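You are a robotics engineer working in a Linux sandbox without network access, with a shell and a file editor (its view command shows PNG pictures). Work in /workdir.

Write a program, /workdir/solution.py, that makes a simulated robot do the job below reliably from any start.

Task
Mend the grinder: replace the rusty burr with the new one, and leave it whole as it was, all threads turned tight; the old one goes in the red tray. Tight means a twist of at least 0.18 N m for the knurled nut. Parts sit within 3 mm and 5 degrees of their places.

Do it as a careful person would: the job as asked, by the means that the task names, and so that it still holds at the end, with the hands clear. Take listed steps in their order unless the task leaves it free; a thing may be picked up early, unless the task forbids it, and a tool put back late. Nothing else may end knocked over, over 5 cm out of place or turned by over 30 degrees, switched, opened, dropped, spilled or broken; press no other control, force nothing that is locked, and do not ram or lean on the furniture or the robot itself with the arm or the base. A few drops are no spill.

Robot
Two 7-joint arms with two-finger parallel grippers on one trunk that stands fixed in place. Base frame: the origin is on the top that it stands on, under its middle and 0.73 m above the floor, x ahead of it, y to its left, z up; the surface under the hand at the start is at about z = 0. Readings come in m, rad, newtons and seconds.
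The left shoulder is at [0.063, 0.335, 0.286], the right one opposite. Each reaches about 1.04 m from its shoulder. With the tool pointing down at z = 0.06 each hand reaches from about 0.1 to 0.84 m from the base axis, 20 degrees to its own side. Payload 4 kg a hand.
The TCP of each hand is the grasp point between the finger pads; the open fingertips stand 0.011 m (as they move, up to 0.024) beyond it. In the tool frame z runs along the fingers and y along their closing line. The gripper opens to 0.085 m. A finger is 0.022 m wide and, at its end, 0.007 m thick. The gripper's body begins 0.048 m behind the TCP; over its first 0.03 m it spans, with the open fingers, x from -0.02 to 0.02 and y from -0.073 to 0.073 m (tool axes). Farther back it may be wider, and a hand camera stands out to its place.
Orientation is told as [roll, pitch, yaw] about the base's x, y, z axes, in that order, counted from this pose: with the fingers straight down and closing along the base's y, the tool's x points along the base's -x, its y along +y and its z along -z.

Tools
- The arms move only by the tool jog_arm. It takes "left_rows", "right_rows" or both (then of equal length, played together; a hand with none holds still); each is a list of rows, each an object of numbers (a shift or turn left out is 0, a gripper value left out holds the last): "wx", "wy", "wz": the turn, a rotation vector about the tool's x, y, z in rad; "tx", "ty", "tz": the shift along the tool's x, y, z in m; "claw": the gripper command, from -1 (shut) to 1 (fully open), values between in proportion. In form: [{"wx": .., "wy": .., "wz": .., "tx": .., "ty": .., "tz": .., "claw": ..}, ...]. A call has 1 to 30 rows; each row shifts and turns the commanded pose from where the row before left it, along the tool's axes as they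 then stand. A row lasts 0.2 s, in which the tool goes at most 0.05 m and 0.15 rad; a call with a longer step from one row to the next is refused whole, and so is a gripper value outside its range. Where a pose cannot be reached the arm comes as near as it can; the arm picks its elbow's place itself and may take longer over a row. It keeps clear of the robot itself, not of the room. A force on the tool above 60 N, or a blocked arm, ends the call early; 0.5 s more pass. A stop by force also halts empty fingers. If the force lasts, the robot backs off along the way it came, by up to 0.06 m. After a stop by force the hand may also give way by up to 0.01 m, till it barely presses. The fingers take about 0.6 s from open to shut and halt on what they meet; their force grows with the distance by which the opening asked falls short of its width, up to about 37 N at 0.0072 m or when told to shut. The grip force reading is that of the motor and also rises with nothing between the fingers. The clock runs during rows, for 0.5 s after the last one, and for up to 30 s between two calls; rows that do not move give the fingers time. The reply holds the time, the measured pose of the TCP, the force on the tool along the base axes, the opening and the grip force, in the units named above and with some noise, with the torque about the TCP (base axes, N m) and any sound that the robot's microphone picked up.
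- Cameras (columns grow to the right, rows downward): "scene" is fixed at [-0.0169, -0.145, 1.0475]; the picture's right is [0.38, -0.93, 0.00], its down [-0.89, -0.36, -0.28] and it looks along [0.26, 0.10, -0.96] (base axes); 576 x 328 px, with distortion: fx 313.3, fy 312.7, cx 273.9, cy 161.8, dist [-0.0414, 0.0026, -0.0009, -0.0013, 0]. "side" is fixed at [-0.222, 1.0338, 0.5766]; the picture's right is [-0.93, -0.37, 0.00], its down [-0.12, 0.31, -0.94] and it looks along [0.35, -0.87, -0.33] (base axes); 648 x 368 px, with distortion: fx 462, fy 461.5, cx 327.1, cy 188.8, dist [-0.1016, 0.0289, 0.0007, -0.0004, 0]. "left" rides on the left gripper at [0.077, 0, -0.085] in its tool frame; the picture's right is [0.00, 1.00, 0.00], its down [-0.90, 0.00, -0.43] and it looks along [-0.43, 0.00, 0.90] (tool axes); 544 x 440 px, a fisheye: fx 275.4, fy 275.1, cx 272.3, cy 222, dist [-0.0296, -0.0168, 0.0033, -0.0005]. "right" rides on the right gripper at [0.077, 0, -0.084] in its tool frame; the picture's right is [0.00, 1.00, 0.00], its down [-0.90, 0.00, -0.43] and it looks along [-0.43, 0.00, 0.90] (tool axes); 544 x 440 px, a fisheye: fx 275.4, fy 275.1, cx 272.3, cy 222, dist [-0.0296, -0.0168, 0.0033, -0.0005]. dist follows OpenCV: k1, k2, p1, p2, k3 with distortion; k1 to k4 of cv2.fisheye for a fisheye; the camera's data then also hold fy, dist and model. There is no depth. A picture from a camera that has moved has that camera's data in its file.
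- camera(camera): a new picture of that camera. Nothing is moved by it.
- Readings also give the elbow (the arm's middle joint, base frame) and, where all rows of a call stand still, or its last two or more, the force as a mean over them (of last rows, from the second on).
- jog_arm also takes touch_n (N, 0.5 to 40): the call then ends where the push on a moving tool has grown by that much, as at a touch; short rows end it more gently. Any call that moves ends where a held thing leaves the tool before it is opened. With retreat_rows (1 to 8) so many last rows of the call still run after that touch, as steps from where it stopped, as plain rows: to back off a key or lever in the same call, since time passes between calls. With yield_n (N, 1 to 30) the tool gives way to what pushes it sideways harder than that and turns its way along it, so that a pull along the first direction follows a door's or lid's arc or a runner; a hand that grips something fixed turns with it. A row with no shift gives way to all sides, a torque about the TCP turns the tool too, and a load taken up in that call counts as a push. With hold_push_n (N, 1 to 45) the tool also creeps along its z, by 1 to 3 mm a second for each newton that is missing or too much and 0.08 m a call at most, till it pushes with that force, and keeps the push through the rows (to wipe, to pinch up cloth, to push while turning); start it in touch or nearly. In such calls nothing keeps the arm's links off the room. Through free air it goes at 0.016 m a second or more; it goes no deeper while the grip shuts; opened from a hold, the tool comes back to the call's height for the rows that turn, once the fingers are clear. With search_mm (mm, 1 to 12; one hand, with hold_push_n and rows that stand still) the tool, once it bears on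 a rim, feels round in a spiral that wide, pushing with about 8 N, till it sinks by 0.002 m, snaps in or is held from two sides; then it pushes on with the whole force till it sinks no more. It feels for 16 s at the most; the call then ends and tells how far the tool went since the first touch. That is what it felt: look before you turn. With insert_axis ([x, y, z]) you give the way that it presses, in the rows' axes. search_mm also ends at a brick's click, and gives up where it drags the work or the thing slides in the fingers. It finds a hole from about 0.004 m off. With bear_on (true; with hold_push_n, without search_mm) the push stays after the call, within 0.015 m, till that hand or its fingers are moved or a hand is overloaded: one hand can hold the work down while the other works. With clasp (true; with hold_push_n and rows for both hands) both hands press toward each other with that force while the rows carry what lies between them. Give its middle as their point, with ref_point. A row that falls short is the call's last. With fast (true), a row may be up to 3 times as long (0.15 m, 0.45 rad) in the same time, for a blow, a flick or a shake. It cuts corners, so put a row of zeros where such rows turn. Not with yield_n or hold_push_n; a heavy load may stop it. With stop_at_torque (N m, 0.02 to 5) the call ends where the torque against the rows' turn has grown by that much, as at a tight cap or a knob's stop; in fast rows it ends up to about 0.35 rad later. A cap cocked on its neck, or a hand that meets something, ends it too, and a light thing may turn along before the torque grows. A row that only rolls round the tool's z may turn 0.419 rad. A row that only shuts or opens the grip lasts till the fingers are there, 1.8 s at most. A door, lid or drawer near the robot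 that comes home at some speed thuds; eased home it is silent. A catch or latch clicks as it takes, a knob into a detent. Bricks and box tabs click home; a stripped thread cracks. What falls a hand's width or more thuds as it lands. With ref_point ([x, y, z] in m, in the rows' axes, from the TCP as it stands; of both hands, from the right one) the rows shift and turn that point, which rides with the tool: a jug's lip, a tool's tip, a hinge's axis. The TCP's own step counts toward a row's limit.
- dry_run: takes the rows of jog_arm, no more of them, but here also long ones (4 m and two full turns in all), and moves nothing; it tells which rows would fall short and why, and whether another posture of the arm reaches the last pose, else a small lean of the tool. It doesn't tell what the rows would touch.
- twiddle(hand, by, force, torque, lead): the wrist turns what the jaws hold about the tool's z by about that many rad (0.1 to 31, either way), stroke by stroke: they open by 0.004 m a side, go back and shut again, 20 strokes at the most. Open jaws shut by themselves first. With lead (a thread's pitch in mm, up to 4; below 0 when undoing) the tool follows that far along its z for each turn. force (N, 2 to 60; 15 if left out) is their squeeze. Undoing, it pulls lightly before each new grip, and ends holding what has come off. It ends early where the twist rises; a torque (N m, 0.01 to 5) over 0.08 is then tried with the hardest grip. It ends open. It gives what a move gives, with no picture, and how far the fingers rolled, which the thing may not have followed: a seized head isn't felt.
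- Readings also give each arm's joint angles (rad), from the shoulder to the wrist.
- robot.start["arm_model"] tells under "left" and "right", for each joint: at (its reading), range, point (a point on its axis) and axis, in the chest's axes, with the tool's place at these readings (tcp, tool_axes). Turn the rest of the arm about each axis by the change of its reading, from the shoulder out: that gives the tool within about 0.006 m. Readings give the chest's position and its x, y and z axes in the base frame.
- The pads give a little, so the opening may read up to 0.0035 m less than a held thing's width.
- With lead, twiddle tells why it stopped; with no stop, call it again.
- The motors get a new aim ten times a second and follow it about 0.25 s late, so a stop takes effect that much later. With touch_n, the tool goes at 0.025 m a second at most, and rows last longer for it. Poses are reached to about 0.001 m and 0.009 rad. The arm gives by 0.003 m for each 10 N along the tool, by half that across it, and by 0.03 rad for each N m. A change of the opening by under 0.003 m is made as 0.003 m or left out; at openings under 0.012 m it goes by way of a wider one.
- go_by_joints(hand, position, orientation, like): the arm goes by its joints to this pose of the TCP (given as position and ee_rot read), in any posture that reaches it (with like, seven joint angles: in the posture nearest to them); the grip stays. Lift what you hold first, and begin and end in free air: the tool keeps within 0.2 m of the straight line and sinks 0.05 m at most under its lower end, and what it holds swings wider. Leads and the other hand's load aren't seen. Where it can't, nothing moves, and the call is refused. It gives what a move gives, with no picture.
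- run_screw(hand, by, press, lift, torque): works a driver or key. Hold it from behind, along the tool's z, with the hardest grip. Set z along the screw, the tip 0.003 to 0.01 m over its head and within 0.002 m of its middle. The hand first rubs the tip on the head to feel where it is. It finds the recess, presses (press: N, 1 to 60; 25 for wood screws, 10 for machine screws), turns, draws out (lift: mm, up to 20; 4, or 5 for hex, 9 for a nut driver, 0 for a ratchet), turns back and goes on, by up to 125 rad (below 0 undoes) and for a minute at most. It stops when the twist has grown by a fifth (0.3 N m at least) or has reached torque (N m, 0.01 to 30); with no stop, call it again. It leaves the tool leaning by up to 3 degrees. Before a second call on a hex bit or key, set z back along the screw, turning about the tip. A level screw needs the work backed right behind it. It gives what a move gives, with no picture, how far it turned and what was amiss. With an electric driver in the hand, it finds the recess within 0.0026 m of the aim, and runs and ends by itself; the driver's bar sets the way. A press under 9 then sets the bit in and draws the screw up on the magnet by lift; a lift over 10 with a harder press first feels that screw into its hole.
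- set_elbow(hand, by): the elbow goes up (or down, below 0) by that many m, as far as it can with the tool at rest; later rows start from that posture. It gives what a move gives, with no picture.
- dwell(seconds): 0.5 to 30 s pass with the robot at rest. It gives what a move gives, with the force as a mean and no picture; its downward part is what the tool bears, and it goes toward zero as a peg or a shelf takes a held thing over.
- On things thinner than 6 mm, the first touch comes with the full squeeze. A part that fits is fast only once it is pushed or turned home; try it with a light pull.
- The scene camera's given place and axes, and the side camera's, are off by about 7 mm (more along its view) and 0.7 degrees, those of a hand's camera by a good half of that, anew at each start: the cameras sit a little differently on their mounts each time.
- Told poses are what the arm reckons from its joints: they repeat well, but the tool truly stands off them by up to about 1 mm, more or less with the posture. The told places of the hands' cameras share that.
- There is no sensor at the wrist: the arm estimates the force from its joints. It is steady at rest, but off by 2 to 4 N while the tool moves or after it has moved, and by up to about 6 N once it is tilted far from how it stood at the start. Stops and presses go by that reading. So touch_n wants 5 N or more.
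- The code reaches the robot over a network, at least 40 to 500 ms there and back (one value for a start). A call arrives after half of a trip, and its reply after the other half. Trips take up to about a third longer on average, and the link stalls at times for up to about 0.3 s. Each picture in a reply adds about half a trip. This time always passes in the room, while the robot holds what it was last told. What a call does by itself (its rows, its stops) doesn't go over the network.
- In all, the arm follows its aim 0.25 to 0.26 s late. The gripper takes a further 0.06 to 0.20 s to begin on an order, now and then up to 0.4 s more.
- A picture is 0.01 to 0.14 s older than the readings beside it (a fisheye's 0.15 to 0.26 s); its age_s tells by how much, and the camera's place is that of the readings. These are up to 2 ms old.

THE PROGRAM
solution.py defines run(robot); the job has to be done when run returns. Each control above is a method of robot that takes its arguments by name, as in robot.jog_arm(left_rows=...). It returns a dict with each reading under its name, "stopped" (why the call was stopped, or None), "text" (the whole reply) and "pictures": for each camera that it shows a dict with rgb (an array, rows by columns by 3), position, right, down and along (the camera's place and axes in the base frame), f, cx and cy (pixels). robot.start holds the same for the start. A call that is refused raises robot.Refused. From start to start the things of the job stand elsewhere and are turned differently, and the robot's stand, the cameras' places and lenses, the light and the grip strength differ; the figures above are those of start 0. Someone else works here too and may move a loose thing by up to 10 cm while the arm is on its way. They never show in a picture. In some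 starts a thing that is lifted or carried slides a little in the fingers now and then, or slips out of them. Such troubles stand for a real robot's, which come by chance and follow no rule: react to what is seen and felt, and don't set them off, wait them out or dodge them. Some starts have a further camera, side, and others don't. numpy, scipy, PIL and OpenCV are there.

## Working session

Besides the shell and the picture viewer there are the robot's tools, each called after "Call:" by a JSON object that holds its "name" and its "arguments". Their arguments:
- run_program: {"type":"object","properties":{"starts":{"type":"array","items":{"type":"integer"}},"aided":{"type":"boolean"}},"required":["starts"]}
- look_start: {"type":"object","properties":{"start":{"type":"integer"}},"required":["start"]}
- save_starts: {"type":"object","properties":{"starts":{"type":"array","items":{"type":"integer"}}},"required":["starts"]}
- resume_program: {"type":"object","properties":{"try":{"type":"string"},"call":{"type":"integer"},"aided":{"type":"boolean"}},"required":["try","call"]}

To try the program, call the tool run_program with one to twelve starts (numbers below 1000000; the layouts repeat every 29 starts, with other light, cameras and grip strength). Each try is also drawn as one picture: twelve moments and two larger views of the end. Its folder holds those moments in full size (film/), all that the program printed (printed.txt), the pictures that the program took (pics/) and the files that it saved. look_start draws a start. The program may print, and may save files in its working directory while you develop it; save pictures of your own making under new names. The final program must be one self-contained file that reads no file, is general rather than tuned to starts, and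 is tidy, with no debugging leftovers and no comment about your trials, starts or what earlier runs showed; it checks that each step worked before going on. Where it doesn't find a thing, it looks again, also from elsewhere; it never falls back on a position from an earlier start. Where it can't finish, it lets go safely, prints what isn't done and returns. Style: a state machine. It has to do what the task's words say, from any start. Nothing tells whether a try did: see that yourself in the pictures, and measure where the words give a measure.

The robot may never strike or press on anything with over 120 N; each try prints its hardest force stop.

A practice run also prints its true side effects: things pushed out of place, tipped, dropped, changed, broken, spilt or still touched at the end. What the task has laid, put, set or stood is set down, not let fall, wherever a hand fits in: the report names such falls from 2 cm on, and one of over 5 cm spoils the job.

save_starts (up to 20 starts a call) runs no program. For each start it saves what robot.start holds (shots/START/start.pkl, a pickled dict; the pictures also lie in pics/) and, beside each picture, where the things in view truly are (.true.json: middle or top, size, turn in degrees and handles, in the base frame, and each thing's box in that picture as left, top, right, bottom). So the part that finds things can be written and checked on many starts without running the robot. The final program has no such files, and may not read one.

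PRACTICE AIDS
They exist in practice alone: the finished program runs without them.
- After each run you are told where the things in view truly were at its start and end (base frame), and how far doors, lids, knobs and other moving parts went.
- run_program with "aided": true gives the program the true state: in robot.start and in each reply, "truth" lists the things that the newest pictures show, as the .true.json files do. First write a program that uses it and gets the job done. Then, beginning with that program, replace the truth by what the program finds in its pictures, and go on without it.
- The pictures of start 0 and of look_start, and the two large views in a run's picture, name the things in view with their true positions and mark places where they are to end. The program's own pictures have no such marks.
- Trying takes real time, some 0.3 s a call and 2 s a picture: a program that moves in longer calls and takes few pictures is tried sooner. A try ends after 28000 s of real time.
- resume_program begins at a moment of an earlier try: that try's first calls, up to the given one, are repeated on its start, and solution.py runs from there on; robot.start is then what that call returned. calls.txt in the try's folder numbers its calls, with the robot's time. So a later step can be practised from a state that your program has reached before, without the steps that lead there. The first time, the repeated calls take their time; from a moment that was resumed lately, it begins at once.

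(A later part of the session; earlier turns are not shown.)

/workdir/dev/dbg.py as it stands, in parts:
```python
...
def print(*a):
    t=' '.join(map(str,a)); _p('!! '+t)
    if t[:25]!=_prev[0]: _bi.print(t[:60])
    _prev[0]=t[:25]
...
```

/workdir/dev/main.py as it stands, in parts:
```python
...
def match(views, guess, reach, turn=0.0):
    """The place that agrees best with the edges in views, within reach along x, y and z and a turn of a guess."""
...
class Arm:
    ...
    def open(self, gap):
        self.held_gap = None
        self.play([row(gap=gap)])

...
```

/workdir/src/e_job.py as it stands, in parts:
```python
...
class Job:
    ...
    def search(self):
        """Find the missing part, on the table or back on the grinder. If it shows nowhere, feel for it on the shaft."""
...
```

Call:
{"name": "run_program", "arguments": {"starts": [21,23,25,26,28,29,30,31,32,33], "aided": true}}

```text
start 21: the program ran to its end; ended at 684 s after 412 calls; force stops 0; side effects: none; picture: runs/021_start21/film.png
truly, at the start (base frame, m): iron spice grinder middle [0.247, 0.044, 0.089], turned 90.0 degrees; new burr middle [0.191, 0.28, 0.019], turned -91.0 degrees; ring burr middle [0.247, 0.044, 0.082], turned 90.0 degrees; brass hopper middle [0.247, 0.044, 0.112], turned 90.0 degrees; hopper lid middle [0.247, 0.044, 0.14], turned 90.0 degrees; grinder crank middle [0.248, 0.082, 0.17], turned 90.0 degrees; knurled nut middle [0.247, 0.044, 0.172], turned 90.0 degrees; scrap top [0.192, -0.267, 0.004], turned -105.0 degrees; grinder leaflet middle [0.557, -0.025, 0.303], turned -90.0 degrees; coffee mill crank middle [0.648, 0.27, 0.358], turned to -0.0 degrees (shut 0.0, open 360.0); coffee mill drawer middle [0.59, 0.243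, 0.214], slid to -0.0 (shut 0.0, open 0.07); coffee mill middle [0.59, 0.27, 0.253], turned 0.0 degrees
truly, at the end (base frame, m): iron spice grinder middle [0.248, 0.045, 0.089], turned 90.0 degrees; new burr middle [0.248, 0.045, 0.085], turned -94.0 degrees; ring burr middle [0.248, 0.044, 0.082], turned 89.0 degrees; brass hopper middle [0.248, 0.044, 0.112], turned 94.0 degrees; hopper lid middle [0.248, 0.045, 0.14], turned 92.0 degrees; grinder crank middle [0.249, 0.082, 0.17], turned 88.0 degrees; knurled nut middle [0.248, 0.045, 0.172], turned -126.0 degrees; rusty burr middle [0.189, -0.268, 0.019], turned 129.0 degrees; scrap top [0.192, -0.267, 0.004], turned -105.0 degrees; grinder leaflet middle [0.557, -0.025, 0.303], turned -90.0 degrees; blue spares dish middle [0.191, 0.28, 0.006], turned -91.0 degrees; coffee mill drawer middle [0.59, 0.243, 0.214], slid to -0.0 (shut 0.0, open 0.07); coffee mill middle [0.59, 0.27, 0.253], turned 0.0 degrees; red tray middle [0.192, -0.267, 0.011], turned -105.0 degrees
truly, parts that move: coffee mill crank turns from 0 (shut) to 360 (open) degrees: -0 at the start, -0 to -0 on the way, -0 at the end; coffee mill drawer slides from 0 (shut) to 70 (open) mm: -0 at the start, -0 to -0 on the way, -0 at the end; pepper mill crank turns from 0 (shut) to 360 (open) degrees: 0 at the start, 0 to 0 on the way, 0 at the end
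done

start 23: the program ran to its end; ended at 783 s after 413 calls; force stops 0; side effects: none; picture: runs/021_start23/film.png
truly, at the start (base frame, m): iron spice grinder middle [0.231, 0.012, 0.089], turned 97.0 degrees; new burr middle [0.226, 0.203, 0.019], turned -95.0 degrees; ring burr middle [0.231, 0.012, 0.082], turned 97.0 degrees; brass hopper middle [0.231, 0.012, 0.112], turned 97.0 degrees; hopper lid middle [0.231, 0.012, 0.14], turned 97.0 degrees; grinder crank middle [0.226, 0.05, 0.17], turned 97.0 degrees; knurled nut middle [0.231, 0.012, 0.172], turned 97.0 degrees; scrap top [0.209, -0.279, 0.004], turned -94.0 degrees; grinder leaflet middle [0.557, -0.025, 0.303], turned -90.0 degrees; coffee mill drawer middle [0.59, 0.243, 0.214], slid to -0.0 (shut 0.0, open 0.07); coffee mill crank middle [0.648, 0.27, 0.358], turned to -0.0 degrees (shut 0.0, open 360.0); coffee mill middle [0.59, 0.27, 0.253], turned 0.0 degrees; blue spares dish middle [0.226, 0.203, 0.006], turned -95.0 degrees; red tray middle [0.209, -0.279, 0.011], turned -94.0 degrees
truly, at the end (base frame, m): iron spice grinder middle [0.23, 0.012, 0.089], turned 97.0 degrees; new burr middle [0.23, 0.013, 0.085], turned -95.0 degrees; ring burr middle [0.229, 0.012, 0.082], turned 102.0 degrees; brass hopper middle [0.229, 0.012, 0.112], turned 94.0 degrees; hopper lid middle [0.23, 0.012, 0.14], turned 102.0 degrees; grinder crank middle [0.224, 0.049, 0.17], turned 99.0 degrees; knurled nut middle [0.23, 0.012, 0.172], turned -131.0 degrees; rusty burr middle [0.207, -0.281, 0.019], turned 130.0 degrees; scrap top [0.209, -0.279, 0.004], turned -94.0 degrees; grinder leaflet middle [0.557, -0.025, 0.303], turned -90.0 degrees; blue spares dish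 middle [0.226, 0.203, 0.006], turned -95.0 degrees; red tray middle [0.209, -0.279, 0.011], turned -94.0 degrees; coffee mill drawer middle [0.59, 0.243, 0.214], slid to -0.0 (shut 0.0, open 0.07)
truly, parts that move: coffee mill drawer slides from 0 (shut) to 70 (open) mm: -0 at the start, -0 to -0 on the way, -0 at the end; coffee mill crank turns from 0 (shut) to 360 (open) degrees: -0 at the start, -0 to -0 on the way, -0 at the end; pepper mill crank turns from 0 (shut) to 360 (open) degrees: 0 at the start, 0 to 0 on the way, 0 at the end
done

start 25: the program ran to its end; ended at 644 s after 394 calls; force stops 0; side effects: none; picture: runs/021_start25/film.png
truly, at the start (base frame, m): iron spice grinder middle [0.228, 0.0, 0.089], turned 93.0 degrees; new burr middle [0.19, 0.24, 0.019], turned -90.0 degrees; ring burr middle [0.228, 0.0, 0.082], turned 93.0 degrees; brass hopper middle [0.228, 0.0, 0.112], turned 93.0 degrees; hopper lid middle [0.228, 0.0, 0.14], turned 93.0 degrees; grinder crank middle [0.225, 0.038, 0.17], turned 93.0 degrees; knurled nut middle [0.228, 0.0, 0.172], turned 93.0 degrees; scrap top [0.195, -0.309, 0.004], turned -89.0 degrees; grinder leaflet middle [0.557, -0.025, 0.303], turned -90.0 degrees; coffee mill crank middle [0.648, 0.27, 0.358], turned to -0.0 degrees (shut 0.0, open 360.0); coffee mill middle [0.59, 0.27, 0.253], turned 0.0 degrees; red tray middle [0.195, -0.309, 0.011], turned -89.0 degrees
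truly, at the end (base frame, m): iron spice grinder middle [0.228, 0.0, 0.089], turned 94.0 degrees; new burr middle [0.228, 0.001, 0.085], turned -88.0 degrees; ring burr middle [0.227, 0.001, 0.082], turned 98.0 degrees; brass hopper middle [0.228, 0.001, 0.112], turned 94.0 degrees; hopper lid middle [0.228, 0.0, 0.14], turned 94.0 degrees; grinder crank middle [0.225, 0.038, 0.17], turned 94.0 degrees; knurled nut middle [0.228, 0.0, 0.172], turned -128.0 degrees; rusty burr middle [0.192, -0.31, 0.019], turned 128.0 degrees; scrap top [0.195, -0.309, 0.004], turned -89.0 degrees; grinder leaflet middle [0.557, -0.025, 0.303], turned -90.0 degrees; blue spares dish middle [0.19, 0.24, 0.006], turned -90.0 degrees; red tray middle [0.195, -0.309, 0.011], turned -89.0 degrees; coffee mill drawer middle [0.59, 0.243, 0.214], slid to -0.0 (shut 0.0, open 0.07)
truly, parts that move: coffee mill crank turns from 0 (shut) to 360 (open) degrees: -0 at the start, -0 to -0 on the way, -0 at the end; coffee mill drawer slides from 0 (shut) to 70 (open) mm: -0 at the start, -0 to -0 on the way, -0 at the end
done

start 26: the program ran to its end; ended at 860 s after 447 calls; force stops 0; side effects: none; picture: runs/021_start26/film.png
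truly, at the start (base frame, m): iron spice grinder middle [0.328, 0.063, 0.089], turned 97.0 degrees; new burr middle [0.271, 0.255, 0.019], turned -85.0 degrees; ring burr middle [0.328, 0.063, 0.082], turned 97.0 degrees; brass hopper middle [0.328, 0.063, 0.112], turned 97.0 degrees; hopper lid middle [0.328, 0.063, 0.14], turned 97.0 degrees; grinder crank middle [0.323, 0.101, 0.17], turned 97.0 degrees; knurled nut middle [0.328, 0.063, 0.172], turned 97.0 degrees; scrap top [0.239, -0.29, 0.004], turned -71.0 degrees; grinder leaflet middle [0.607, -0.025, 0.303], turned -90.0 degrees; coffee mill drawer middle [0.64, 0.243, 0.214], slid to -0.0 (shut 0.0, open 0.07); coffee mill middle [0.64, 0.27, 0.253], turned 0.0 degrees; coffee mill crank middle [0.698, 0.27, 0.358], turned to -0.0 degrees (shut 0.0, open 360.0); sponge middle [0.77, 0.17, 0.186], turned 170.0 degrees; blue spares dish middle [0.271, 0.255, 0.006], turned -85.0 degrees; pepper mill middle [0.6, 0.51, 0.23], turned 0.0 degrees; pepper mill crank middle [0.635, 0.51, 0.314], turned to 0.0 degrees (shut 0.0, open 360.0)
truly, at the end (base frame, m): iron spice grinder middle [0.328, 0.064, 0.089], turned 97.0 degrees; new burr middle [0.328, 0.064, 0.085], turned -70.0 degrees; ring burr middle [0.328, 0.064, 0.082], turned 97.0 degrees; brass hopper middle [0.328, 0.064, 0.112], turned 97.0 degrees; hopper lid middle [0.328, 0.064, 0.14], turned 100.0 degrees; grinder crank middle [0.324, 0.101, 0.17], turned 95.0 degrees; knurled nut middle [0.328, 0.064, 0.172], turned -147.0 degrees; rusty burr middle [0.236, -0.293, 0.019], turned 158.0 degrees; scrap top [0.239, -0.29, 0.004], turned -71.0 degrees; grinder leaflet middle [0.607, -0.025, 0.303], turned -90.0 degrees; blue spares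 dish middle [0.271, 0.255, 0.006], turned -85.0 degrees; coffee mill drawer middle [0.64, 0.243, 0.214], slid to -0.0 (shut 0.0, open 0.07); coffee mill middle [0.64, 0.27, 0.253], turned 0.0 degrees; coffee mill crank middle [0.698, 0.27, 0.358], turned to -0.0 degrees (shut 0.0, open 360.0)
truly, parts that move: coffee mill drawer slides from 0 (shut) to 70 (open) mm: -0 at the start, -0 to -0 on the way, -0 at the end; coffee mill crank turns from 0 (shut) to 360 (open) degrees: -0 at the start, -0 to -0 on the way, -0 at the end; pepper mill crank turns from 0 (shut) to 360 (open) degrees: 0 at the start, 0 to 0 on the way, 0 at the end
pick_up: the fingers shut to 0 mm, not 53 mm
done

start 28: the program ran to its end; ended at 901 s after 494 calls; force stops 0; side effects: none; picture: runs/021_start28/film.png
truly, at the start (base frame, m): iron spice grinder middle [0.215, -0.005, 0.089], turned 90.0 degrees; new burr middle [0.221, 0.288, 0.019], turned -69.0 degrees; ring burr middle [0.215, -0.005, 0.082], turned 90.0 degrees; brass hopper middle [0.215, -0.005, 0.112], turned 90.0 degrees; hopper lid middle [0.215, -0.005, 0.14], turned 90.0 degrees; grinder crank middle [0.215, 0.033, 0.17], turned 90.0 degrees; knurled nut middle [0.215, -0.005, 0.172], turned 90.0 degrees; scrap top [0.208, -0.267, 0.004], turned -76.0 degrees; grinder leaflet middle [0.551, -0.036, 0.303], turned -90.0 degrees; coffee mill drawer middle [0.59, 0.243, 0.214], slid to -0.0 (shut 0.0, open 0.07); coffee mill middle [0.59, 0.27, 0.253], turned 0.0 degrees; coffee mill crank middle [0.648, 0.27, 0.358], turned to -0.0 degrees (shut 0.0, open 360.0); sponge middle [0.72, 0.17, 0.186], turned 170.0 degrees; red tray middle [0.208, -0.267, 0.011], turned -76.0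 degrees; blue spares dish middle [0.221, 0.288, 0.006], turned -69.0 degrees
truly, at the end (base frame, m): iron spice grinder middle [0.215, -0.005, 0.089], turned 90.0 degrees; new burr middle [0.215, -0.005, 0.085], turned -72.0 degrees; ring burr middle [0.215, -0.005, 0.082], turned 94.0 degrees; brass hopper middle [0.215, -0.005, 0.112], turned 90.0 degrees; hopper lid middle [0.215, -0.005, 0.14], turned 79.0 degrees; grinder crank middle [0.216, 0.032, 0.17], turned 88.0 degrees; knurled nut middle [0.215, -0.005, 0.172], turned -139.0 degrees; rusty burr middle [0.205, -0.269, 0.019], turned 127.0 degrees; scrap top [0.208, -0.267, 0.004], turned -76.0 degrees; grinder leaflet middle [0.551, -0.036, 0.303], turned -90.0 degrees; red tray middle [0.208, -0.267, 0.011], turned -76.0 degrees; blue spares dish middle [0.221, 0.288, 0.006], turned -69.0 degrees
truly, parts that move: coffee mill drawer slides from 0 (shut) to 70 (open) mm: -0 at the start, -0 to -0 on the way, -0 at the end; coffee mill crank turns from 0 (shut) to 360 (open) degrees: -0 at the start, -0 to -0 on the way, -0 at the end; pepper mill crank turns from 0 (shut) to 360 (open) degrees: 0 at the start, 0 to 0 on the way, 0 at the end
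pick_up: the crank is not where it was
done

start 29: the program ran to its end; ended at 779 s after 411 calls; force stops 0; side effects: none; picture: runs/021_start29/film.png
truly, at the start (base frame, m): iron spice grinder middle [0.316, 0.08, 0.089], turned 14.0 degrees; new burr middle [0.214, 0.279, 0.019], turned -103.0 degrees; ring burr middle [0.316, 0.08, 0.082], turned 14.0 degrees; brass hopper middle [0.316, 0.08, 0.112], turned 14.0 degrees; hopper lid middle [0.316, 0.08, 0.14], turned 14.0 degrees; grinder crank middle [0.352, 0.089, 0.17], turned 14.0 degrees; knurled nut middle [0.316, 0.08, 0.172], turned 14.0 degrees; scrap top [0.196, -0.305, 0.004], turned -62.0 degrees; grinder leaflet middle [0.548, -0.032, 0.303], turned -91.0 degrees; coffee mill drawer middle [0.59, 0.243, 0.214], slid to -0.0 (shut 0.0, open 0.07); coffee mill crank middle [0.648, 0.27, 0.358], turned to -0.0 degrees (shut 0.0, open 360.0); coffee mill middle [0.59, 0.27, 0.253], turned 0.0 degrees; pepper mill crank middle [0.585, 0.51, 0.314], turned to 0.0 degrees (shut 0.0, open 360.0); blue spares dish middle [0.214, 0.279, 0.006], turned -103.0 degrees; sponge middle [0.72, 0.17, 0.186], turned 170.0 degrees; red tray middle [0.196, -0.305, 0.011], turned -62.0 degrees
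truly, at the end (base frame, m): iron spice grinder middle [0.316, 0.08, 0.089], turned 14.0 degrees; new burr middle [0.316, 0.08, 0.085], turned -93.0 degrees; ring burr middle [0.316, 0.08, 0.082], turned 12.0 degrees; brass hopper middle [0.316, 0.08, 0.112], turned 12.0 degrees; hopper lid middle [0.316, 0.08, 0.14], turned 11.0 degrees; grinder crank middle [0.352, 0.088, 0.17], turned 13.0 degrees; knurled nut middle [0.316, 0.08, 0.172], turned 166.0 degrees; rusty burr middle [0.194, -0.308, 0.019], turned 53.0 degrees; scrap top [0.196, -0.305, 0.004], turned -62.0 degrees; grinder leaflet middle [0.548, -0.032, 0.303], turned -91.0 degrees; coffee mill drawer middle [0.59, 0.243, 0.214], slid to -0.0 (shut 0.0, open 0.07); coffee mill middle [0.59, 0.27, 0.253], turned 0.0 degrees; coffee mill crank middle [0.648, 0.27, 0.358], turned to -0.0 degrees (shut 0.0, open 360.0); blue spares dish middle [0.214, 0.279, 0.006], turned -103.0 degrees; sponge middle [0.72, 0.17, 0.186], turned 170.0 degrees
truly, parts that move: coffee mill drawer slides from 0 (shut) to 70 (open) mm: -0 at the start, -0 to -0 on the way, -0 at the end; coffee mill crank turns from 0 (shut) to 360 (open) degrees: -0 at the start, -0 to -0 on the way, -0 at the end; pepper mill crank turns from 0 (shut) to 360 (open) degrees: 0 at the start, 0 to 0 on the way, 0 at the end
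done

start 30: the program ran to its end; ended at 759 s after 423 calls; force stops 0; side effects: none; picture: runs/021_start30/film.png
truly, at the start (base frame, m): iron spice grinder middle [0.321, 0.1, 0.089], turned 73.0 degrees; new burr middle [0.247, 0.255, 0.019], turned -85.0 degrees; ring burr middle [0.321, 0.1, 0.082], turned 73.0 degrees; brass hopper middle [0.321, 0.1, 0.112], turned 73.0 degrees; hopper lid middle [0.321, 0.1, 0.14], turned 73.0 degrees; grinder crank middle [0.332, 0.136, 0.17], turned 73.0 degrees; knurled nut middle [0.321, 0.1, 0.172], turned 73.0 degrees; scrap top [0.227, -0.277, 0.004], turned -107.0 degrees; grinder leaflet middle [0.602, -0.03, 0.303], turned -90.0 degrees; coffee mill drawer middle [0.64, 0.243, 0.214], slid to -0.0 (shut 0.0, open 0.07); coffee mill middle [0.64, 0.27, 0.253], turned 0.0 degrees; coffee mill crank middle [0.698, 0.27, 0.358], turned to -0.0 degrees (shut 0.0, open 360.0); pepper mill middle [0.6, 0.51, 0.23], turned 0.0 degrees; pepper mill crank middle [0.635, 0.51, 0.314], turned to 0.0 degrees (shut 0.0, open 360.0); blue spares dish middle [0.247, 0.255, 0.006], turned -85.0 degrees; sponge middle [0.77, 0.17, 0.186], turned 170.0 degrees
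truly, at the end (base frame, m): iron spice grinder middle [0.321, 0.101, 0.089], turned 73.0 degrees; new burr middle [0.321, 0.101, 0.085], turned -48.0 degrees; ring burr middle [0.321, 0.101, 0.082], turned 79.0 degrees; brass hopper middle [0.321, 0.102, 0.112], turned 78.0 degrees; hopper lid middle [0.321, 0.101, 0.14], turned 73.0 degrees; grinder crank middle [0.333, 0.136, 0.17], turned 72.0 degrees; knurled nut middle [0.321, 0.101, 0.172], turned -146.0 degrees; rusty burr middle [0.222, -0.279, 0.019], turned 120.0 degrees; scrap top [0.227, -0.277, 0.004], turned -107.0 degrees; grinder leaflet middle [0.602, -0.03, 0.303], turned -90.0 degrees; blue spares dish middle [0.247, 0.255, 0.006], turned -85.0 degrees; coffee mill drawer middle [0.64, 0.243, 0.214], slid to -0.0 (shut 0.0, open 0.07); coffee mill middle [0.64, 0.27, 0.253], turned 0.0 degrees; coffee mill crank middle [0.698, 0.27, 0.358], turned to -0.0 degrees (shut 0.0, open 360.0)
truly, parts that move: coffee mill drawer slides from 0 (shut) to 70 (open) mm: -0 at the start, -0 to -0 on the way, -0 at the end; coffee mill crank turns from 0 (shut) to 360 (open) degrees: -0 at the start, -0 to -0 on the way, -0 at the end; pepper mill crank turns from 0 (shut) to 360 (open) degrees: 0 at the start, 0 to 0 on the way, 0 at the end
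take_off: the part left the fingers
done

start 31: the program ran to its end; ended at 724 s after 408 calls; force stops 0; side effects: none; picture: runs/021_start31/film.png
truly, at the start (base frame, m): iron spice grinder middle [0.215, -0.005, 0.089], turned 90.0 degrees; new burr middle [0.204, 0.248, 0.019], turned -75.0 degrees; ring burr middle [0.215, -0.005, 0.082], turned 90.0 degrees; brass hopper middle [0.215, -0.005, 0.112], turned 90.0 degrees; hopper lid middle [0.215, -0.005, 0.14], turned 90.0 degrees; grinder crank middle [0.215, 0.032, 0.17], turned 90.0 degrees; knurled nut middle [0.215, -0.005, 0.172], turned 90.0 degrees; scrap top [0.206, -0.269, 0.004], turned -104.0 degrees; grinder leaflet middle [0.557, -0.025, 0.303], turned -90.0 degrees; coffee mill drawer middle [0.59, 0.243, 0.214], slid to -0.0 (shut 0.0, open 0.07); coffee mill middle [0.59, 0.27, 0.253], turned 0.0 degrees; coffee mill crank middle [0.648, 0.27, 0.358], turned to -0.0 degrees (shut 0.0, open 360.0); blue spares dish middle [0.204, 0.248, 0.006], turned -75.0 degrees; red tray middle [0.206, -0.269, 0.011], turned -104.0 degrees
truly, at the end (base frame, m): iron spice grinder middle [0.214, -0.005, 0.089], turned 90.0 degrees; new burr middle [0.214, -0.005, 0.085], turned -85.0 degrees; ring burr middle [0.214, -0.005, 0.082], turned 95.0 degrees; brass hopper middle [0.215, -0.005, 0.112], turned 85.0 degrees; hopper lid middle [0.215, -0.005, 0.14], turned 96.0 degrees; grinder crank middle [0.215, 0.032, 0.17], turned 90.0 degrees; knurled nut middle [0.214, -0.005, 0.172], turned -137.0 degrees; rusty burr middle [0.205, -0.27, 0.019], turned 126.0 degrees; scrap top [0.206, -0.269, 0.004], turned -104.0 degrees; grinder leaflet middle [0.557,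 -0.025, 0.303], turned -90.0 degrees; blue spares dish middle [0.204, 0.248, 0.006], turned -75.0 degrees; red tray middle [0.206, -0.269, 0.011], turned -104.0 degrees
truly, parts that move: coffee mill drawer slides from 0 (shut) to 70 (open) mm: -0 at the start, -0 to -0 on the way, -0 at the end; coffee mill crank turns from 0 (shut) to 360 (open) degrees: -0 at the start, -0 to -0 on the way, -0 at the end
done

start 32: the program ran to its end; ended at 1050 s after 492 calls; force stops 0; side effects: sg burr old is still touched; picture: runs/021_start32/film.png
truly, at the start (base frame, m): iron spice grinder middle [0.318, -0.028, 0.089], turned 107.0 degrees; new burr middle [0.224, 0.248, 0.019], turned -105.0 degrees; ring burr middle [0.318, -0.028, 0.082], turned 107.0 degrees; brass hopper middle [0.318, -0.028, 0.112], turned 107.0 degrees; hopper lid middle [0.318, -0.028, 0.14], turned 107.0 degrees; grinder crank middle [0.306, 0.008, 0.17], turned 107.0 degrees; knurled nut middle [0.318, -0.028, 0.172], turned 107.0 degrees; scrap top [0.209, -0.283, 0.004], turned -108.0 degrees; grinder leaflet middle [0.549, -0.026, 0.303], turned -90.0 degrees; coffee mill crank middle [0.648, 0.27, 0.358], turned to -0.0 degrees (shut 0.0, open 360.0); coffee mill drawer middle [0.59, 0.243, 0.214], slid to -0.0 (shut 0.0, open 0.07); coffee mill middle [0.59, 0.27, 0.253], turned 0.0 degrees; sponge middle [0.72, 0.17, 0.186], turned 170.0 degrees; red tray middle [0.209, -0.283, 0.011], turned -108.0 degrees
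truly, at the end (base frame, m): iron spice grinder middle [0.318, -0.028, 0.089], turned 108.0 degrees; new burr middle [0.224, 0.248, 0.019], turned -105.0 degrees; ring burr middle [0.271, 0.121, 0.012], turned 48.0 degrees; brass hopper middle [0.329, -0.199, 0.025], turned 88.0 degrees; hopper lid middle [0.172, 0.079, 0.01], turned 108.0 degrees; grinder crank middle [0.186, -0.071, 0.02], turned 131.0 degrees; knurled nut middle [0.271, -0.14, 0.008], turned -72.0 degrees; rusty burr middle [0.15, -0.139, 0.015], turned 145.0 degrees; scrap top [0.209, -0.283, 0.004], turned -108.0 degrees; red tray middle [0.209, -0.283, 0.011], turned -108.0 degrees; cover board middle [0.34, -0.238, -0.123], turned -90.0 degrees; blue spares dish middle [0.224, 0.248, 0.006], turned -105.0 degrees; grinder leaflet middle [0.549, -0.026, 0.303], turned -90.0 degrees
truly, parts that move: coffee mill crank turns from 0 (shut) to 360 (open) degrees: -0 at the start, -0 to -0 on the way, -0 at the end; coffee mill drawer slides from 0 (shut) to 70 (open) mm: -0 at the start, -0 to -0 on the way, -0 at the end
discard: the rusty burr does not come to rest where it shoul
not finished, as too many setbacks; left to do: put the rust
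the hand is not clear: the rusty burr does not come to rest

start 33: the program ran to its end; ended at 819 s after 439 calls; force stops 0; side effects: none; picture: runs/021_start33/film.png
truly, at the start (base frame, m): iron spice grinder middle [0.214, 0.003, 0.089], turned 88.0 degrees; new burr middle [0.224, 0.229, 0.019], turned -114.0 degrees; ring burr middle [0.214, 0.003, 0.082], turned 88.0 degrees; brass hopper middle [0.214, 0.003, 0.112], turned 88.0 degrees; hopper lid middle [0.214, 0.003, 0.14], turned 88.0 degrees; grinder crank middle [0.216, 0.041, 0.17], turned 88.0 degrees; knurled nut middle [0.214, 0.003, 0.172], turned 88.0 degrees; scrap top [0.213, -0.294, 0.004], turned -72.0 degrees; grinder leaflet middle [0.549, -0.03, 0.303], turned -90.0 degrees; coffee mill drawer middle [0.59, 0.243, 0.214], slid to -0.0 (shut 0.0, open 0.07); coffee mill crank middle [0.648, 0.27, 0.358], turned to -0.0 degrees (shut 0.0, open 360.0); coffee mill middle [0.59, 0.27, 0.253], turned 0.0 degrees; blue spares dish middle [0.224, 0.229, 0.006], turned -114.0 degrees; red tray middle [0.213, -0.294, 0.011], turned -72.0 degrees
truly, at the end (base frame, m): iron spice grinder middle [0.214, 0.002, 0.089], turned 88.0 degrees; new burr middle [0.214, 0.002, 0.085], turned -114.0 degrees; ring burr middle [0.214, 0.003, 0.082], turned 89.0 degrees; brass hopper middle [0.214, 0.003, 0.112], turned 83.0 degrees; hopper lid middle [0.214, 0.002, 0.14], turned 68.0 degrees; grinder crank middle [0.215, 0.04, 0.17], turned 88.0 degrees; knurled nut middle [0.214, 0.002, 0.172], turned -127.0 degrees; rusty burr middle [0.21, -0.296, 0.019], turned 126.0 degrees; scrap top [0.213, -0.294, 0.004], turned -72.0 degrees; grinder leaflet middle [0.549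, -0.03, 0.303], turned -90.0 degrees; blue spares dish middle [0.224, 0.228, 0.006], turned -114.0 degrees; red tray middle [0.213, -0.294, 0.011], turned -72.0 degrees
truly, parts that move: coffee mill drawer slides from 0 (shut) to 70 (open) mm: -0 at the start, -0 to -0 on the way, -0 at the end; coffee mill crank turns from 0 (shut) to 360 (open) degrees: -0 at the start, -0 to -0 on the way, -0 at the end
pick_up: the lid is not where it was
done
```

```bash
cd /workdir && awk '/== discard/{f=1} f' runs/021_start32/log.txt | head -70 | cut -c1-190; echo ....; grep -n -B25 -m1 "== discard" runs/021_start32/log.txt | cut -c1-190
```

```text
== discard held=rusty burr top=None call 170
  #172 319s 14  [275.4,-334.8,249.7] h150 t42 F[1,2,-2] g16.0 q[-1.0,0.7,-1.1,2.4]
  #173 v024 rusty burr[0.267,-0.33,0.217] y148.0 t0;
   .find_tray [205.3,-285.1,0.0]
  #175 321s 5  [212.8,-289.3,251.5] h150 t42 F[2,0,-2] g16.0 q[-1.0,0.5,-1.2,2.3]
  #176 324s 8  [211.6,-289.4,81.4] h150 t42 F[1,1,-3] g16.0 q[-0.8,0.9,-0.9,2.3]
  #177 v025 rusty burr[0.204,-0.284,0.049] y148.0 t0;
   .gauge [-0.6,-0.7,-6.0] b10.3
  #178 326s 5 {touch_n: 7} [211.4,-288.5,63.0] h150 t42 F[1,1,-1] g16.0 q[-0.8,1.0,-0.8,2.2]
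  #179 329s 12 {touch_n: 5} [212.4,-288.7,52.1] h150 t42 F[2,0,-2] g16.0 q[-0.8,1.0,-0.8,2.2] TOUCH
  #180 330s dwel {seconds: 0.5} [212.4,-288.7,52.1] h150 t42 F[2,0,-3] g16.0 q[-0.8,1.0,-0.8,2.2]
   .slide_down -5.5
!! discard: the rusty burr does not come to rest where it should
== recover held=rusty burr top=None call 180
  #181 336s 21  [210.6,-288.1,257.6] h150 t42 F[1,1,-4] g16.0 q[-1.1,0.5,-1.2,2.4]
  #182 337s 2  [211.6,-288.3,300.1] h150 t42 F[1,-1,-3] g16.0 q[-1.1,0.5,-1.3,2.4]
  #183 343s go_b  [319.7,-40.0,340.2] h111 t0 F[0,-1,-1] g16.0 q[0.8,0.2,-0.1,1.1]
== discard held=rusty burr top=None call 183
  #185 346s 13  [290.6,-307.4,257.0] h165 t42 F[2,1,-2] g16.0 q[0.0,0.4,0.1,3.0]
  #186 v026 rusty burr[0.282,-0.305,0.224] y162.0 t0;
   .find_tray [195.2,-282.4,0.0]
  #188 349s 5  [203.5,-283.9,256.9] h160 t42 F[2,2,-4] g16.0 q[0.0,0.2,0.1,3.0]
  #189 351s 8  [202.9,-284.7,87.7] h160 t42 F[4,0,-1] g16.0 q[-0.2,0.7,-0.2,2.9]
  #190 354s 7 {touch_n: 7} [202.9,-284.9,61.9] h160 t42 F[3,1,-2] g16.0 q[-0.3,0.8,-0.4,2.8]
  #191 356s 11 {touch_n: 5} [202.9,-284.7,52.3] h160 t42 F[2,0,2] g16.0 q[-0.4,0.8,-0.4,2.7]
   .slide_down -5.3
!! discard: the rusty burr does not come to rest where it should
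== recover held=rusty burr top=None call 191
  #192 362s 21  [202.3,-284.6,254.2] h160 t42 F[2,1,-4] g16.0 q[-0.5,0.3,-0.6,2.8]
  #193 363s 2  [202.4,-284.4,300.2] h160 t42 F[2,2,-4] g16.0 q[-0.6,0.2,-0.6,2.8]
  #194 369s go_b  [319.8,-39.9,340.1] h112 t0 F[0,1,-1] g16.0 q[0.8,0.2,-0.1,1.1]
== discard held=rusty burr top=None call 194
  #196 372s 14  [261.6,-337.8,256.1] h140 t42 F[1,0,-3] g16.0 q[-0.1,0.3,0.4,3.0]
  #197 374s 2  [263.3,-338.6,256.9] h140 t42 F[2,1,-3] g16.0 q[-0.1,0.4,0.4,3.0]
  #198 v027 rusty burr[0.256,-0.333,0.224] y137.0 t0;
   .find_tray [205.2,-285.4,0.0]
  #200 376s 4  [211.5,-290.6,256.8] h135 t42 F[2,0,-2] g16.0 q[-0.0,0.2,0.4,2.9]
  #201 378s 8  [212.2,-290.6,87.5] h135 t42 F[3,2,-2] g16.0 q[-0.3,0.6,0.0,3.1]
  #202 380s 7 {touch_n: 7} [212.6,-290.7,63.1] h135 t42 F[1,0,-1] g16.0 q[-0.5,0.7,-0.2,2.9]
  #203 384s 12 {touch_n: 5} [213.4,-291.5,52.0] h135 t42 F[2,2,-2] g16.0 q[-0.6,0.8,-0.4,2.7] TOUCH
  #204 385s dwel {seconds: 0.5} [213.3,-291.5,52.0] h135 t42 F[2,2,-2] g16.0 q[-0.6,0.8,-0.4,2.7]
   .slide_down -5.6
!! discard: the rusty burr does not come to rest where it should
== recover held=rusty burr top=None call 204
  #205 390s 21  [212.8,-289.2,257.4] h135 t42 F[2,1,-4] g16.0 q[-0.8,0.2,-0.6,2.7]
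  #206 391s 2  [213.1,-289.3,299.9] h135 t42 F[1,1,-3] g16.0 q[-0.8,0.2,-0.5,2.7]
  #207 397s go_b  [319.9,-40.4,339.7] h112 t0 F[0,0,-2] g16.0 q[0.8,0.2,-0.1,1.1]
== discard held=rusty burr top=None call 207
  #209 401s 12  [291.6,-300.2,258.7] h170 t42 F[2,3,-2] g16.0 q[-0.1,0.4,-0.1,2.9]
  #210 v028 rusty burr[0.282,-0.298,0.226] y167.0 t1;
   .find_tray [195.9,-282.9,0.0]
  #212 404s 7  [200.7,-289.2,257.0] h125 t42 F[3,0,-3] g16.0 q[-0.4,0.1,0.1,2.8]
  #213 406s 8  [201.9,-289.0,87.3] h125 t42 F[2,0,-1] g16.0 q[-0.6,0.6,-0.1,3.0]
  #214 408s 7 {touch_n: 7} [202.0,-288.5,62.4] h125 t42 F[2,0,-2] g16.0 q[-0.7,0.7,-0.3,2.8]
  #215 411s 11 {touch_n: 5} [201.7,-289.0,52.0] h125 t42 F[2,0,-1] g16.0 q[-0.8,0.8,-0.4,2.7] TOUCH
  #216 412s dwel {seconds: 0.5} [201.7,-289.0,52.0] h125 t42 F[2,0,-1] g16.0 q[-0.8,0.8,-0.4,2.7]
   .slide_down -5.6
!! discard: the rusty burr does not come to rest where it should
== recover held=rusty burr top=None call 216
  #217 417s 21  [202.0,-290.2,258.2] h125 t42 F[2,-1,-2] g16.0 q[-1.0,0.2,-0.6,2.7]
  #218 419s 2  [203.1,-290.3,299.4] h125 t42 F[2,1,-4] g16.0 q[-1.0,0.1,-0.6,2.7]
  #219 425s go_b  [320.2,-40.0,339.3] h111 t0 F[0,0,-4] g16.0 q[0.8,0.2,-0.1,1.1]
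== discard held=rusty burr top=None call 219
  #221 428s 12  [283.4,-289.8,257.2] h175 t42 F[2,1,-2] g16.0 q[-0.1,0.4,-0.2,3.0]
  #222 v029 rusty burr[0.274,-0.289,0.225] y172.0 t0;
   .find_tray [194.9,-282.7,0.0]
  #224 431s 5  [203.3,-282.2,258.0] h175 t42 F[2,2,-2] g16.0 q[-0.1,0.3,-0.2,3.0]
  #225 433s 8  [203.3,-281.4,87.7] h175 t42 F[0,0,0] g16.0 q[-0.2,0.7,-0.4,2.8]
  #226 435s 7 {touch_n: 7} [202.8,-282.2,61.9] h175 t42 F[1,1,0] g16.0 q[-0.2,0.8,-0.4,2.7]
  #227 438s 11 {touch_n: 5} [204.2,-281.9,52.1] h175 t42 F[3,2,1] g16.0 q[-0.2,0.8,-0.4,2.7] TOUCH
....
172-== put_aside held=ring burr top=rusty burr call 150
173-   .free_spot [270.0,120.0,0.0] 50
174-  #152 287s 9  [267.3,114.5,235.4] h50 t42 F[1,-2,-4] g45.1 q[0.7,0.3,-0.8,1.4]
175-  #153 290s 8  [266.2,116.0,62.3] h50 t42 F[-2,-2,-2] g45.1 q[0.8,0.9,-0.7,0.6]
176-  #154 v021 ring burr[0.271,0.121,0.042] y48.0 t0;
177-   .gauge [-0.8,-0.1,-0.0] b1.3
178-  #155 292s 7 {touch_n: 7} [266.7,115.6,37.6] h50 t42 F[0,-1,-2] g45.1 q[0.8,0.9,-0.7,0.5]
179-  #156 295s 11 {touch_n: 5} [267.1,116.3,32.5] h50 t42 F[0,-2,-2] g45.1 q[0.8,1.0,-0.7,0.5] TOUCH
180-  #157 296s dwel {seconds: 0.5} [266.8,115.6,32.7] h50 t42 F[0,-1,-2] g45.1 q[0.8,1.0,-0.7,0.5]
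181-   .slide_down +0.1
182-  #158 297s 1  [266.8,115.6,32.7] h50 t42 F[-1,-2,-1] g67.5 q[0.8,1.0,-0.7,0.5]
183-  #159 299s 3  [267.0,115.7,53.3] h50 t42 F[-1,-1,-2] g67.5 q[0.8,0.9,-0.7,0.6]
184-== take_off held=None top=rusty burr call 159
185-  #160 301s 6  [267.4,115.8,226.6] h50 t42 F[0,-2,-3] g67.5 q[0.7,0.3,-0.7,1.3]
186-  #161 304s 9  [317.1,-29.6,224.7] h110 t42 F[2,-1,-1] g60.5 q[-0.4,0.5,-1.1,1.7]
187-  #162 v022 ring burr[0.271,0.121,0.012] y48.0 t0;
188-  #163 305s 3  [319.0,-36.5,156.9] h110 t42 F[0,-1,0] g37.8 q[-0.4,0.7,-1.0,1.8]
189-  #164 307s 3  [320.0,-36.5,118.0] h110 t42 F[1,-1,-2] g37.8 q[-0.3,0.8,-0.9,1.8]
190-  #165 308s 2  [321.0,-37.3,118.0] h110 t42 F[0,-2,-2] g37.8 q[-0.3,0.8,-0.9,1.8]
191-  #166 309s 2  [319.7,-36.7,118.1] h110 t42 F[0,-1,-3] g37.8 q[-0.3,0.8,-0.9,1.8]
192-  #167 311s 1  [320.2,-36.7,118.1] h110 t42 F[2,-1,-2] g16.0 q[-0.3,0.8,-0.9,1.8]
193-  #168 v023
194-   .gauge [0.0,0.0,0.0] b10.3
195-  #169 313s 5  [320.4,-36.8,137.7] h110 t42 F[4,2,-4] g16.0 q[-0.4,0.8,-1.0,1.8]
196-  #170 315s 6  [319.0,-36.9,251.9] h110 t42 F[1,-1,-3] g16.0 q[-0.5,0.5,-1.1,1.7]
197:== discard held=rusty burr top=None call 170
```

```bash
cd /workdir && for s in 21 23 25 26 28 29 30 31 33; do echo -n "$s: "; grep -E "nut_height" runs/021_start$s/log.txt | awk '{printf "%s ", $2}'; echo -n " torque stops: "; grep -c "stop_at_torque.*STOP" runs/021_start$s/log.txt; done; awk '/== screw_on/{f=1} f' runs/021_start23/log.txt | cut -c1-260 | tail -42
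```

```text
21: -0.28 7.02 -0.58  torque stops: 0
23: -0.78 6.92 -0.68  torque stops: 0
25: -0.78 6.72 -0.78  torque stops: 0
26: -0.28 7.02 -0.58  torque stops: 0
28: -0.68 6.92 -0.68  torque stops: 0
29: -0.18 7.02 -0.18  torque stops: 0
30: -0.28 7.42 -0.38  torque stops: 0
31: -0.58 6.82 -0.68  torque stops: 0
33: -0.98 6.72 -1.08  torque stops: 0
  #377 647s 1  [229.3,11.5,196.6] h217 t0 F[-2,0,-2] g26.4 q[0.3,1.0,-1.7,1.7]
  #378 648s 1  [229.3,11.5,196.6] h217 t0 F[-2,-1,1] g26.4 q[0.3,1.0,-1.7,1.7]
  #379 653s 14 {stop_at_torque: 0.45} [230.2,11.2,195.4] h-87 t0 F[3,-3,1] g26.0 q[2.0,0.7,1.5,-1.8]
  #380 655s 1  [230.2,11.2,195.4] h-87 t-0 F[0,1,0] g36.0 q[2.0,0.7,1.5,-1.8]
  #381 660s 13  [229.3,12.1,194.4] h217 t-0 F[-1,2,1] g36.0 q[0.3,1.1,-1.8,1.6]
  #382 661s 2  [229.1,12.2,196.0] h216 t0 F[-1,1,0] g36.0 q[0.3,1.1,-1.8,1.6]
  #383 662s 1  [229.2,12.0,196.1] h217 t0 F[2,-1,0] g26.8 q[0.3,1.1,-1.8,1.6]
  #384 664s 1  [229.2,12.0,196.1] h217 t0 F[2,-1,2] g26.8 q[0.3,1.1,-1.8,1.6]
  #385 668s 14 {stop_at_torque: 0.45} [230.0,11.5,195.1] h-87 t0 F[2,-4,0] g26.8 q[2.0,0.7,1.5,-1.8]
  #386 670s 1  [230.1,11.6,195.2] h-87 t0 F[-1,1,1] g36.0 q[2.0,0.7,1.5,-1.8]
  #387 675s 13  [228.9,12.8,194.4] h217 t-0 F[-1,-1,0] g36.0 q[0.3,1.0,-1.7,1.6]
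  #388 676s 2  [229.4,11.2,194.2] h216 t-0 F[-2,-2,-1] g36.0 q[0.3,1.0,-1.7,1.6]
  #389 677s 1  [229.2,11.6,194.2] h216 t-0 F[-1,0,-1] g26.4 q[0.3,1.0,-1.7,1.6]
  #390 678s 1  [229.2,11.6,194.2] h216 t-0 F[-1,-1,2] g26.4 q[0.3,1.0,-1.7,1.6]
  #391 685s 14 {stop_at_torque: 0.45} [230.2,10.8,192.8] h-87 t0 F[4,-2,1] g26.0 q[2.0,0.7,1.5,-1.8]
  #392 686s 1  [228.9,11.0,192.0] h-87 t0 F[0,-1,-1] g36.0 q[2.0,0.7,1.5,-1.8]
  #393 690s 11  [228.3,11.1,192.1] h171 t0 F[0,0,0] g36.0 q[0.3,1.0,-1.7,0.8]
  #394 692s 2  [229.9,12.5,194.2] h171 t0 F[0,0,-2] g36.0 q[0.3,1.0,-1.7,0.8]
  #395 694s 1  [229.4,12.2,193.8] h171 t0 F[0,0,-1] g26.0 q[0.3,1.0,-1.7,0.8]
  #396 695s 1  [229.4,12.2,193.8] h171 t-0 F[0,0,1] g26.0 q[0.3,1.0,-1.7,0.8]
  #397 699s 13 {stop_at_torque: 0.45} [230.1,11.6,193.0] h-88 t0 F[0,-4,-1] g25.6 q[2.0,0.7,1.5,-1.8]
== tighten held=None top=nut call 397
  #398 701s 1  [230.0,11.4,193.0] h-88 t-0 F[-1,0,0] g36.0 q[2.0,0.7,1.5,-1.8]
  #399 704s 8  [229.7,12.4,192.3] h94 t-0 F[0,0,-1] g36.0 q[0.4,0.5,-0.9,0.1]
  #400 706s 2  [229.0,11.9,192.3] h94 t-0 F[0,0,-1] g36.0 q[0.5,0.5,-0.9,0.1]
  #401 729s twid {hand: right,by: 6.283185307179586,force: 25,torque: 0.3,lead: 1.25} [229.8,12.4,190.2] h-86 t0 F[0,-1,-2] g38.8 q[1.1,0.3,0.0,-2.6] >>fingers rolled: 6.283 | strokes: 3
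  #402 753s twid {hand: right,by: 6.283185307179586,force: 25,torque: 0.3,lead: 1.25} [230.1,11.6,190.7] h110 t0 F[0,-1,0] g38.8 q[0.6,0.4,-0.7,0.5] STOP:fingers rolled: 0.646 | strokes: 2 | stopped: the twist at the wrist rose to the torque asked for
  #403 766s twid {hand: right,by: 6.283185307179586,force: 25,torque: 0.3,lead: 1.25} [230.0,11.5,190.5] h84 t0 F[1,2,1] g40.8 q[0.6,0.4,-0.6,0.1] STOP:fingers rolled: 0.384 | strokes: 2 | stopped: the twist at the wrist rose to the torque asked for
== inspect held=None top=nut call 403
  #404 768s 1  [230.0,11.8,227.1] h84 t0 F[1,1,0] g40.8 q[0.6,0.3,-0.6,0.1]
  #405 769s 5  [229.5,12.2,227.0] h110 t-0 F[-1,0,0] g40.8 q[0.5,0.4,-0.7,0.5]
  #406 771s 2  [228.4,12.6,217.9] h110 t-0 F[-1,0,0] g0.0 q[0.6,0.4,-0.7,0.5]
  #407 775s 23 {touch_n: 7} [228.6,12.6,203.7] h110 t-0 F[0,0,2] g0.0 q[0.6,0.4,-0.7,0.5] TOUCH
  #408 776s 1  [228.4,12.5,211.2] h110 t-0 F[0,1,-2] g0.0 q[0.6,0.4,-0.7,0.5]
   .nut_height -0.68
  #409 777s 2  [228.8,12.6,227.3] h110 t0 F[0,0,2] g0.0 q[0.6,0.4,-0.7,0.5]
  #410 780s 7  [228.6,11.2,225.3] h110 t42 F[1,1,1] g60.0 q[-0.4,0.5,-1.3,1.5]
  #411 v066 grinder crank[0.224,0.049,0.17] y99.0 t0; knurled nut[0.23,0.012,0.172] y-131.0 t0;
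   .crank_heading 98.5 132
  #412 781s 1  [228.6,11.3,225.2] h110 t42 F[1,1,1] g60.0 q[-0.4,0.5,-1.3,1.5]
  #413 783s 4  [228.8,10.3,320.1] h110 t42 F[-1,0,-1] g60.0 q[-0.7,0.3,-1.6,1.4]
!! done
```

```bash
cd /workdir && python - <<'E'
import glob,re,collections
import numpy as np
D=collections.defaultdict(list)
for f in sorted(glob.glob('runs/02[01]*/log.txt')+glob.glob('runs/015*/log.txt')):
    held=None;st=None;last=None; seq=[]
    for l in open(f):
        m=re.match(r'== (\w+) held=(.*) top=(.*) call',l)
        if m:
            st=m[1]
            if st=='take_off': held=m[3]
            elif st=='pick_up': held={'None':'new burr','new burr':'ring burr','ring burr':'hopper','hopper':'lid','lid':'crank','crank':'nut'}.get(m[3],'?')
            elif m[2]!='None': held=m[2]
        m=re.search(r'\.gauge \[(.*),(.*),(.*)\] b(.*)',l)
        if m: D[held].append((f[5:-8],st,float(m[3]),float(m[4]))); last=float(m[3])
        m=re.search(r'\.slide_down (.*)',l)
        if m: D[held+' down'].append((f[5:-8],st,last,float(m[1])))
for k,v in D.items():
    if k and k.endswith('down'): print(k,'  ',' '.join(f'{x[3]:.0f}({x[2]:.0f})' if x[2] and abs(x[2])>1 else f'{x[3]:.0f}' for x in v if x[0]!='021_start32' or k!='rusty burr down'))
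for k,v in D.items():
    if k and not k.endswith('down'):
        b=sorted({(x[0],x[3]) for x in v}); print(k,'bias',' '.join(f'{x[1]:.0f}' for x in b))
E
```

```text
nut down    1 1 3 0 1 2 2 3 1 2 -1 2 1 0 1 1 3 -0 1 2 0 1
crank down    -1 -0 -1 0 -1 -0 -1 -0 -0 0 -1 -0 -1 -0 -0 -1 -0 0 -1 1 3 1 -1 -0 -0 2 -1 0 -0 0 -1 -0 -1 1 0 -0 0 -0 -0 -0 -0 -0 -1 0
lid down    1 0 0 0 0 0 -0 0 0 -0 -0 1 -0 -1 0 1 -0 0 0 -0 -0 1 -1 0 0 -0 0 1 -1 -0 -0 1 0 -0 -0 -0 -0 0 0 -0 0 0
hopper down    2 -0 1 0 0 0 1 1 0 0 0 2 0 0 -1 0 0 -0 2 0 0 -1
ring burr down    -0 0 -0 0 0 -1 -0 0 -0 0 -1 -0 1 0 -0 0 0 1 0 0 0
rusty burr down    0 -0 0 0 1 -0 0 0 -0 0 1 0 0 2 -0 3 0 -0 -0 -0
new burr down    1 -1 -0 1 -0 1 -0 0 0 0 0 -0 0 0 0 -1 -0 -0 -0 0
lid bias -4 5 2 3 -1 -6 1 -0 -0 -10 1 2 2 0 2 -3 2 0 1 -4 2 -5 2 -3 0 -2 3 0 1 -6 0 -7 -0 -8 3 -2 -0 -8 -2 0
hopper bias 0 2 0 2 -1 -1 0 1 -1 -0 2 2 1 2 1 2 2 -0 0 -0 0 1 2 1 2 -0 0 1 2 1 1 0 -1 -0 1 2 2 -1 -0 2 0 1
ring burr bias 4 5 0 1 -2 -1 -1 -1 -2 -1 1 1 1 -1 0 0 0 -1 1 1 -1 -0 1 1 -0 0 -1 -1 -0 -0 -0 0 -1 -1 -2 -2 1 2 -3 -2 1 -1 -1
rusty burr bias 17 22 17 4 -42 1 19 32 -24 -38 -30 10 -36 12 -12 10 20 -4 -17 10 -4
new burr bias 6 7 2 2 2 6 4 5 5 4 4 5 4 4 3 3 2 6 2 2
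crank bias 10 6 3 6 4 7 6 7 7 4 6 7 6 6 5 5 4 8 3 4
nut bias -4 -8 -10 -8 -9 -8 -7 -6 -7 -8 -6 -8 -9 -7 -7 -7 -9 -5 -10 -8
```

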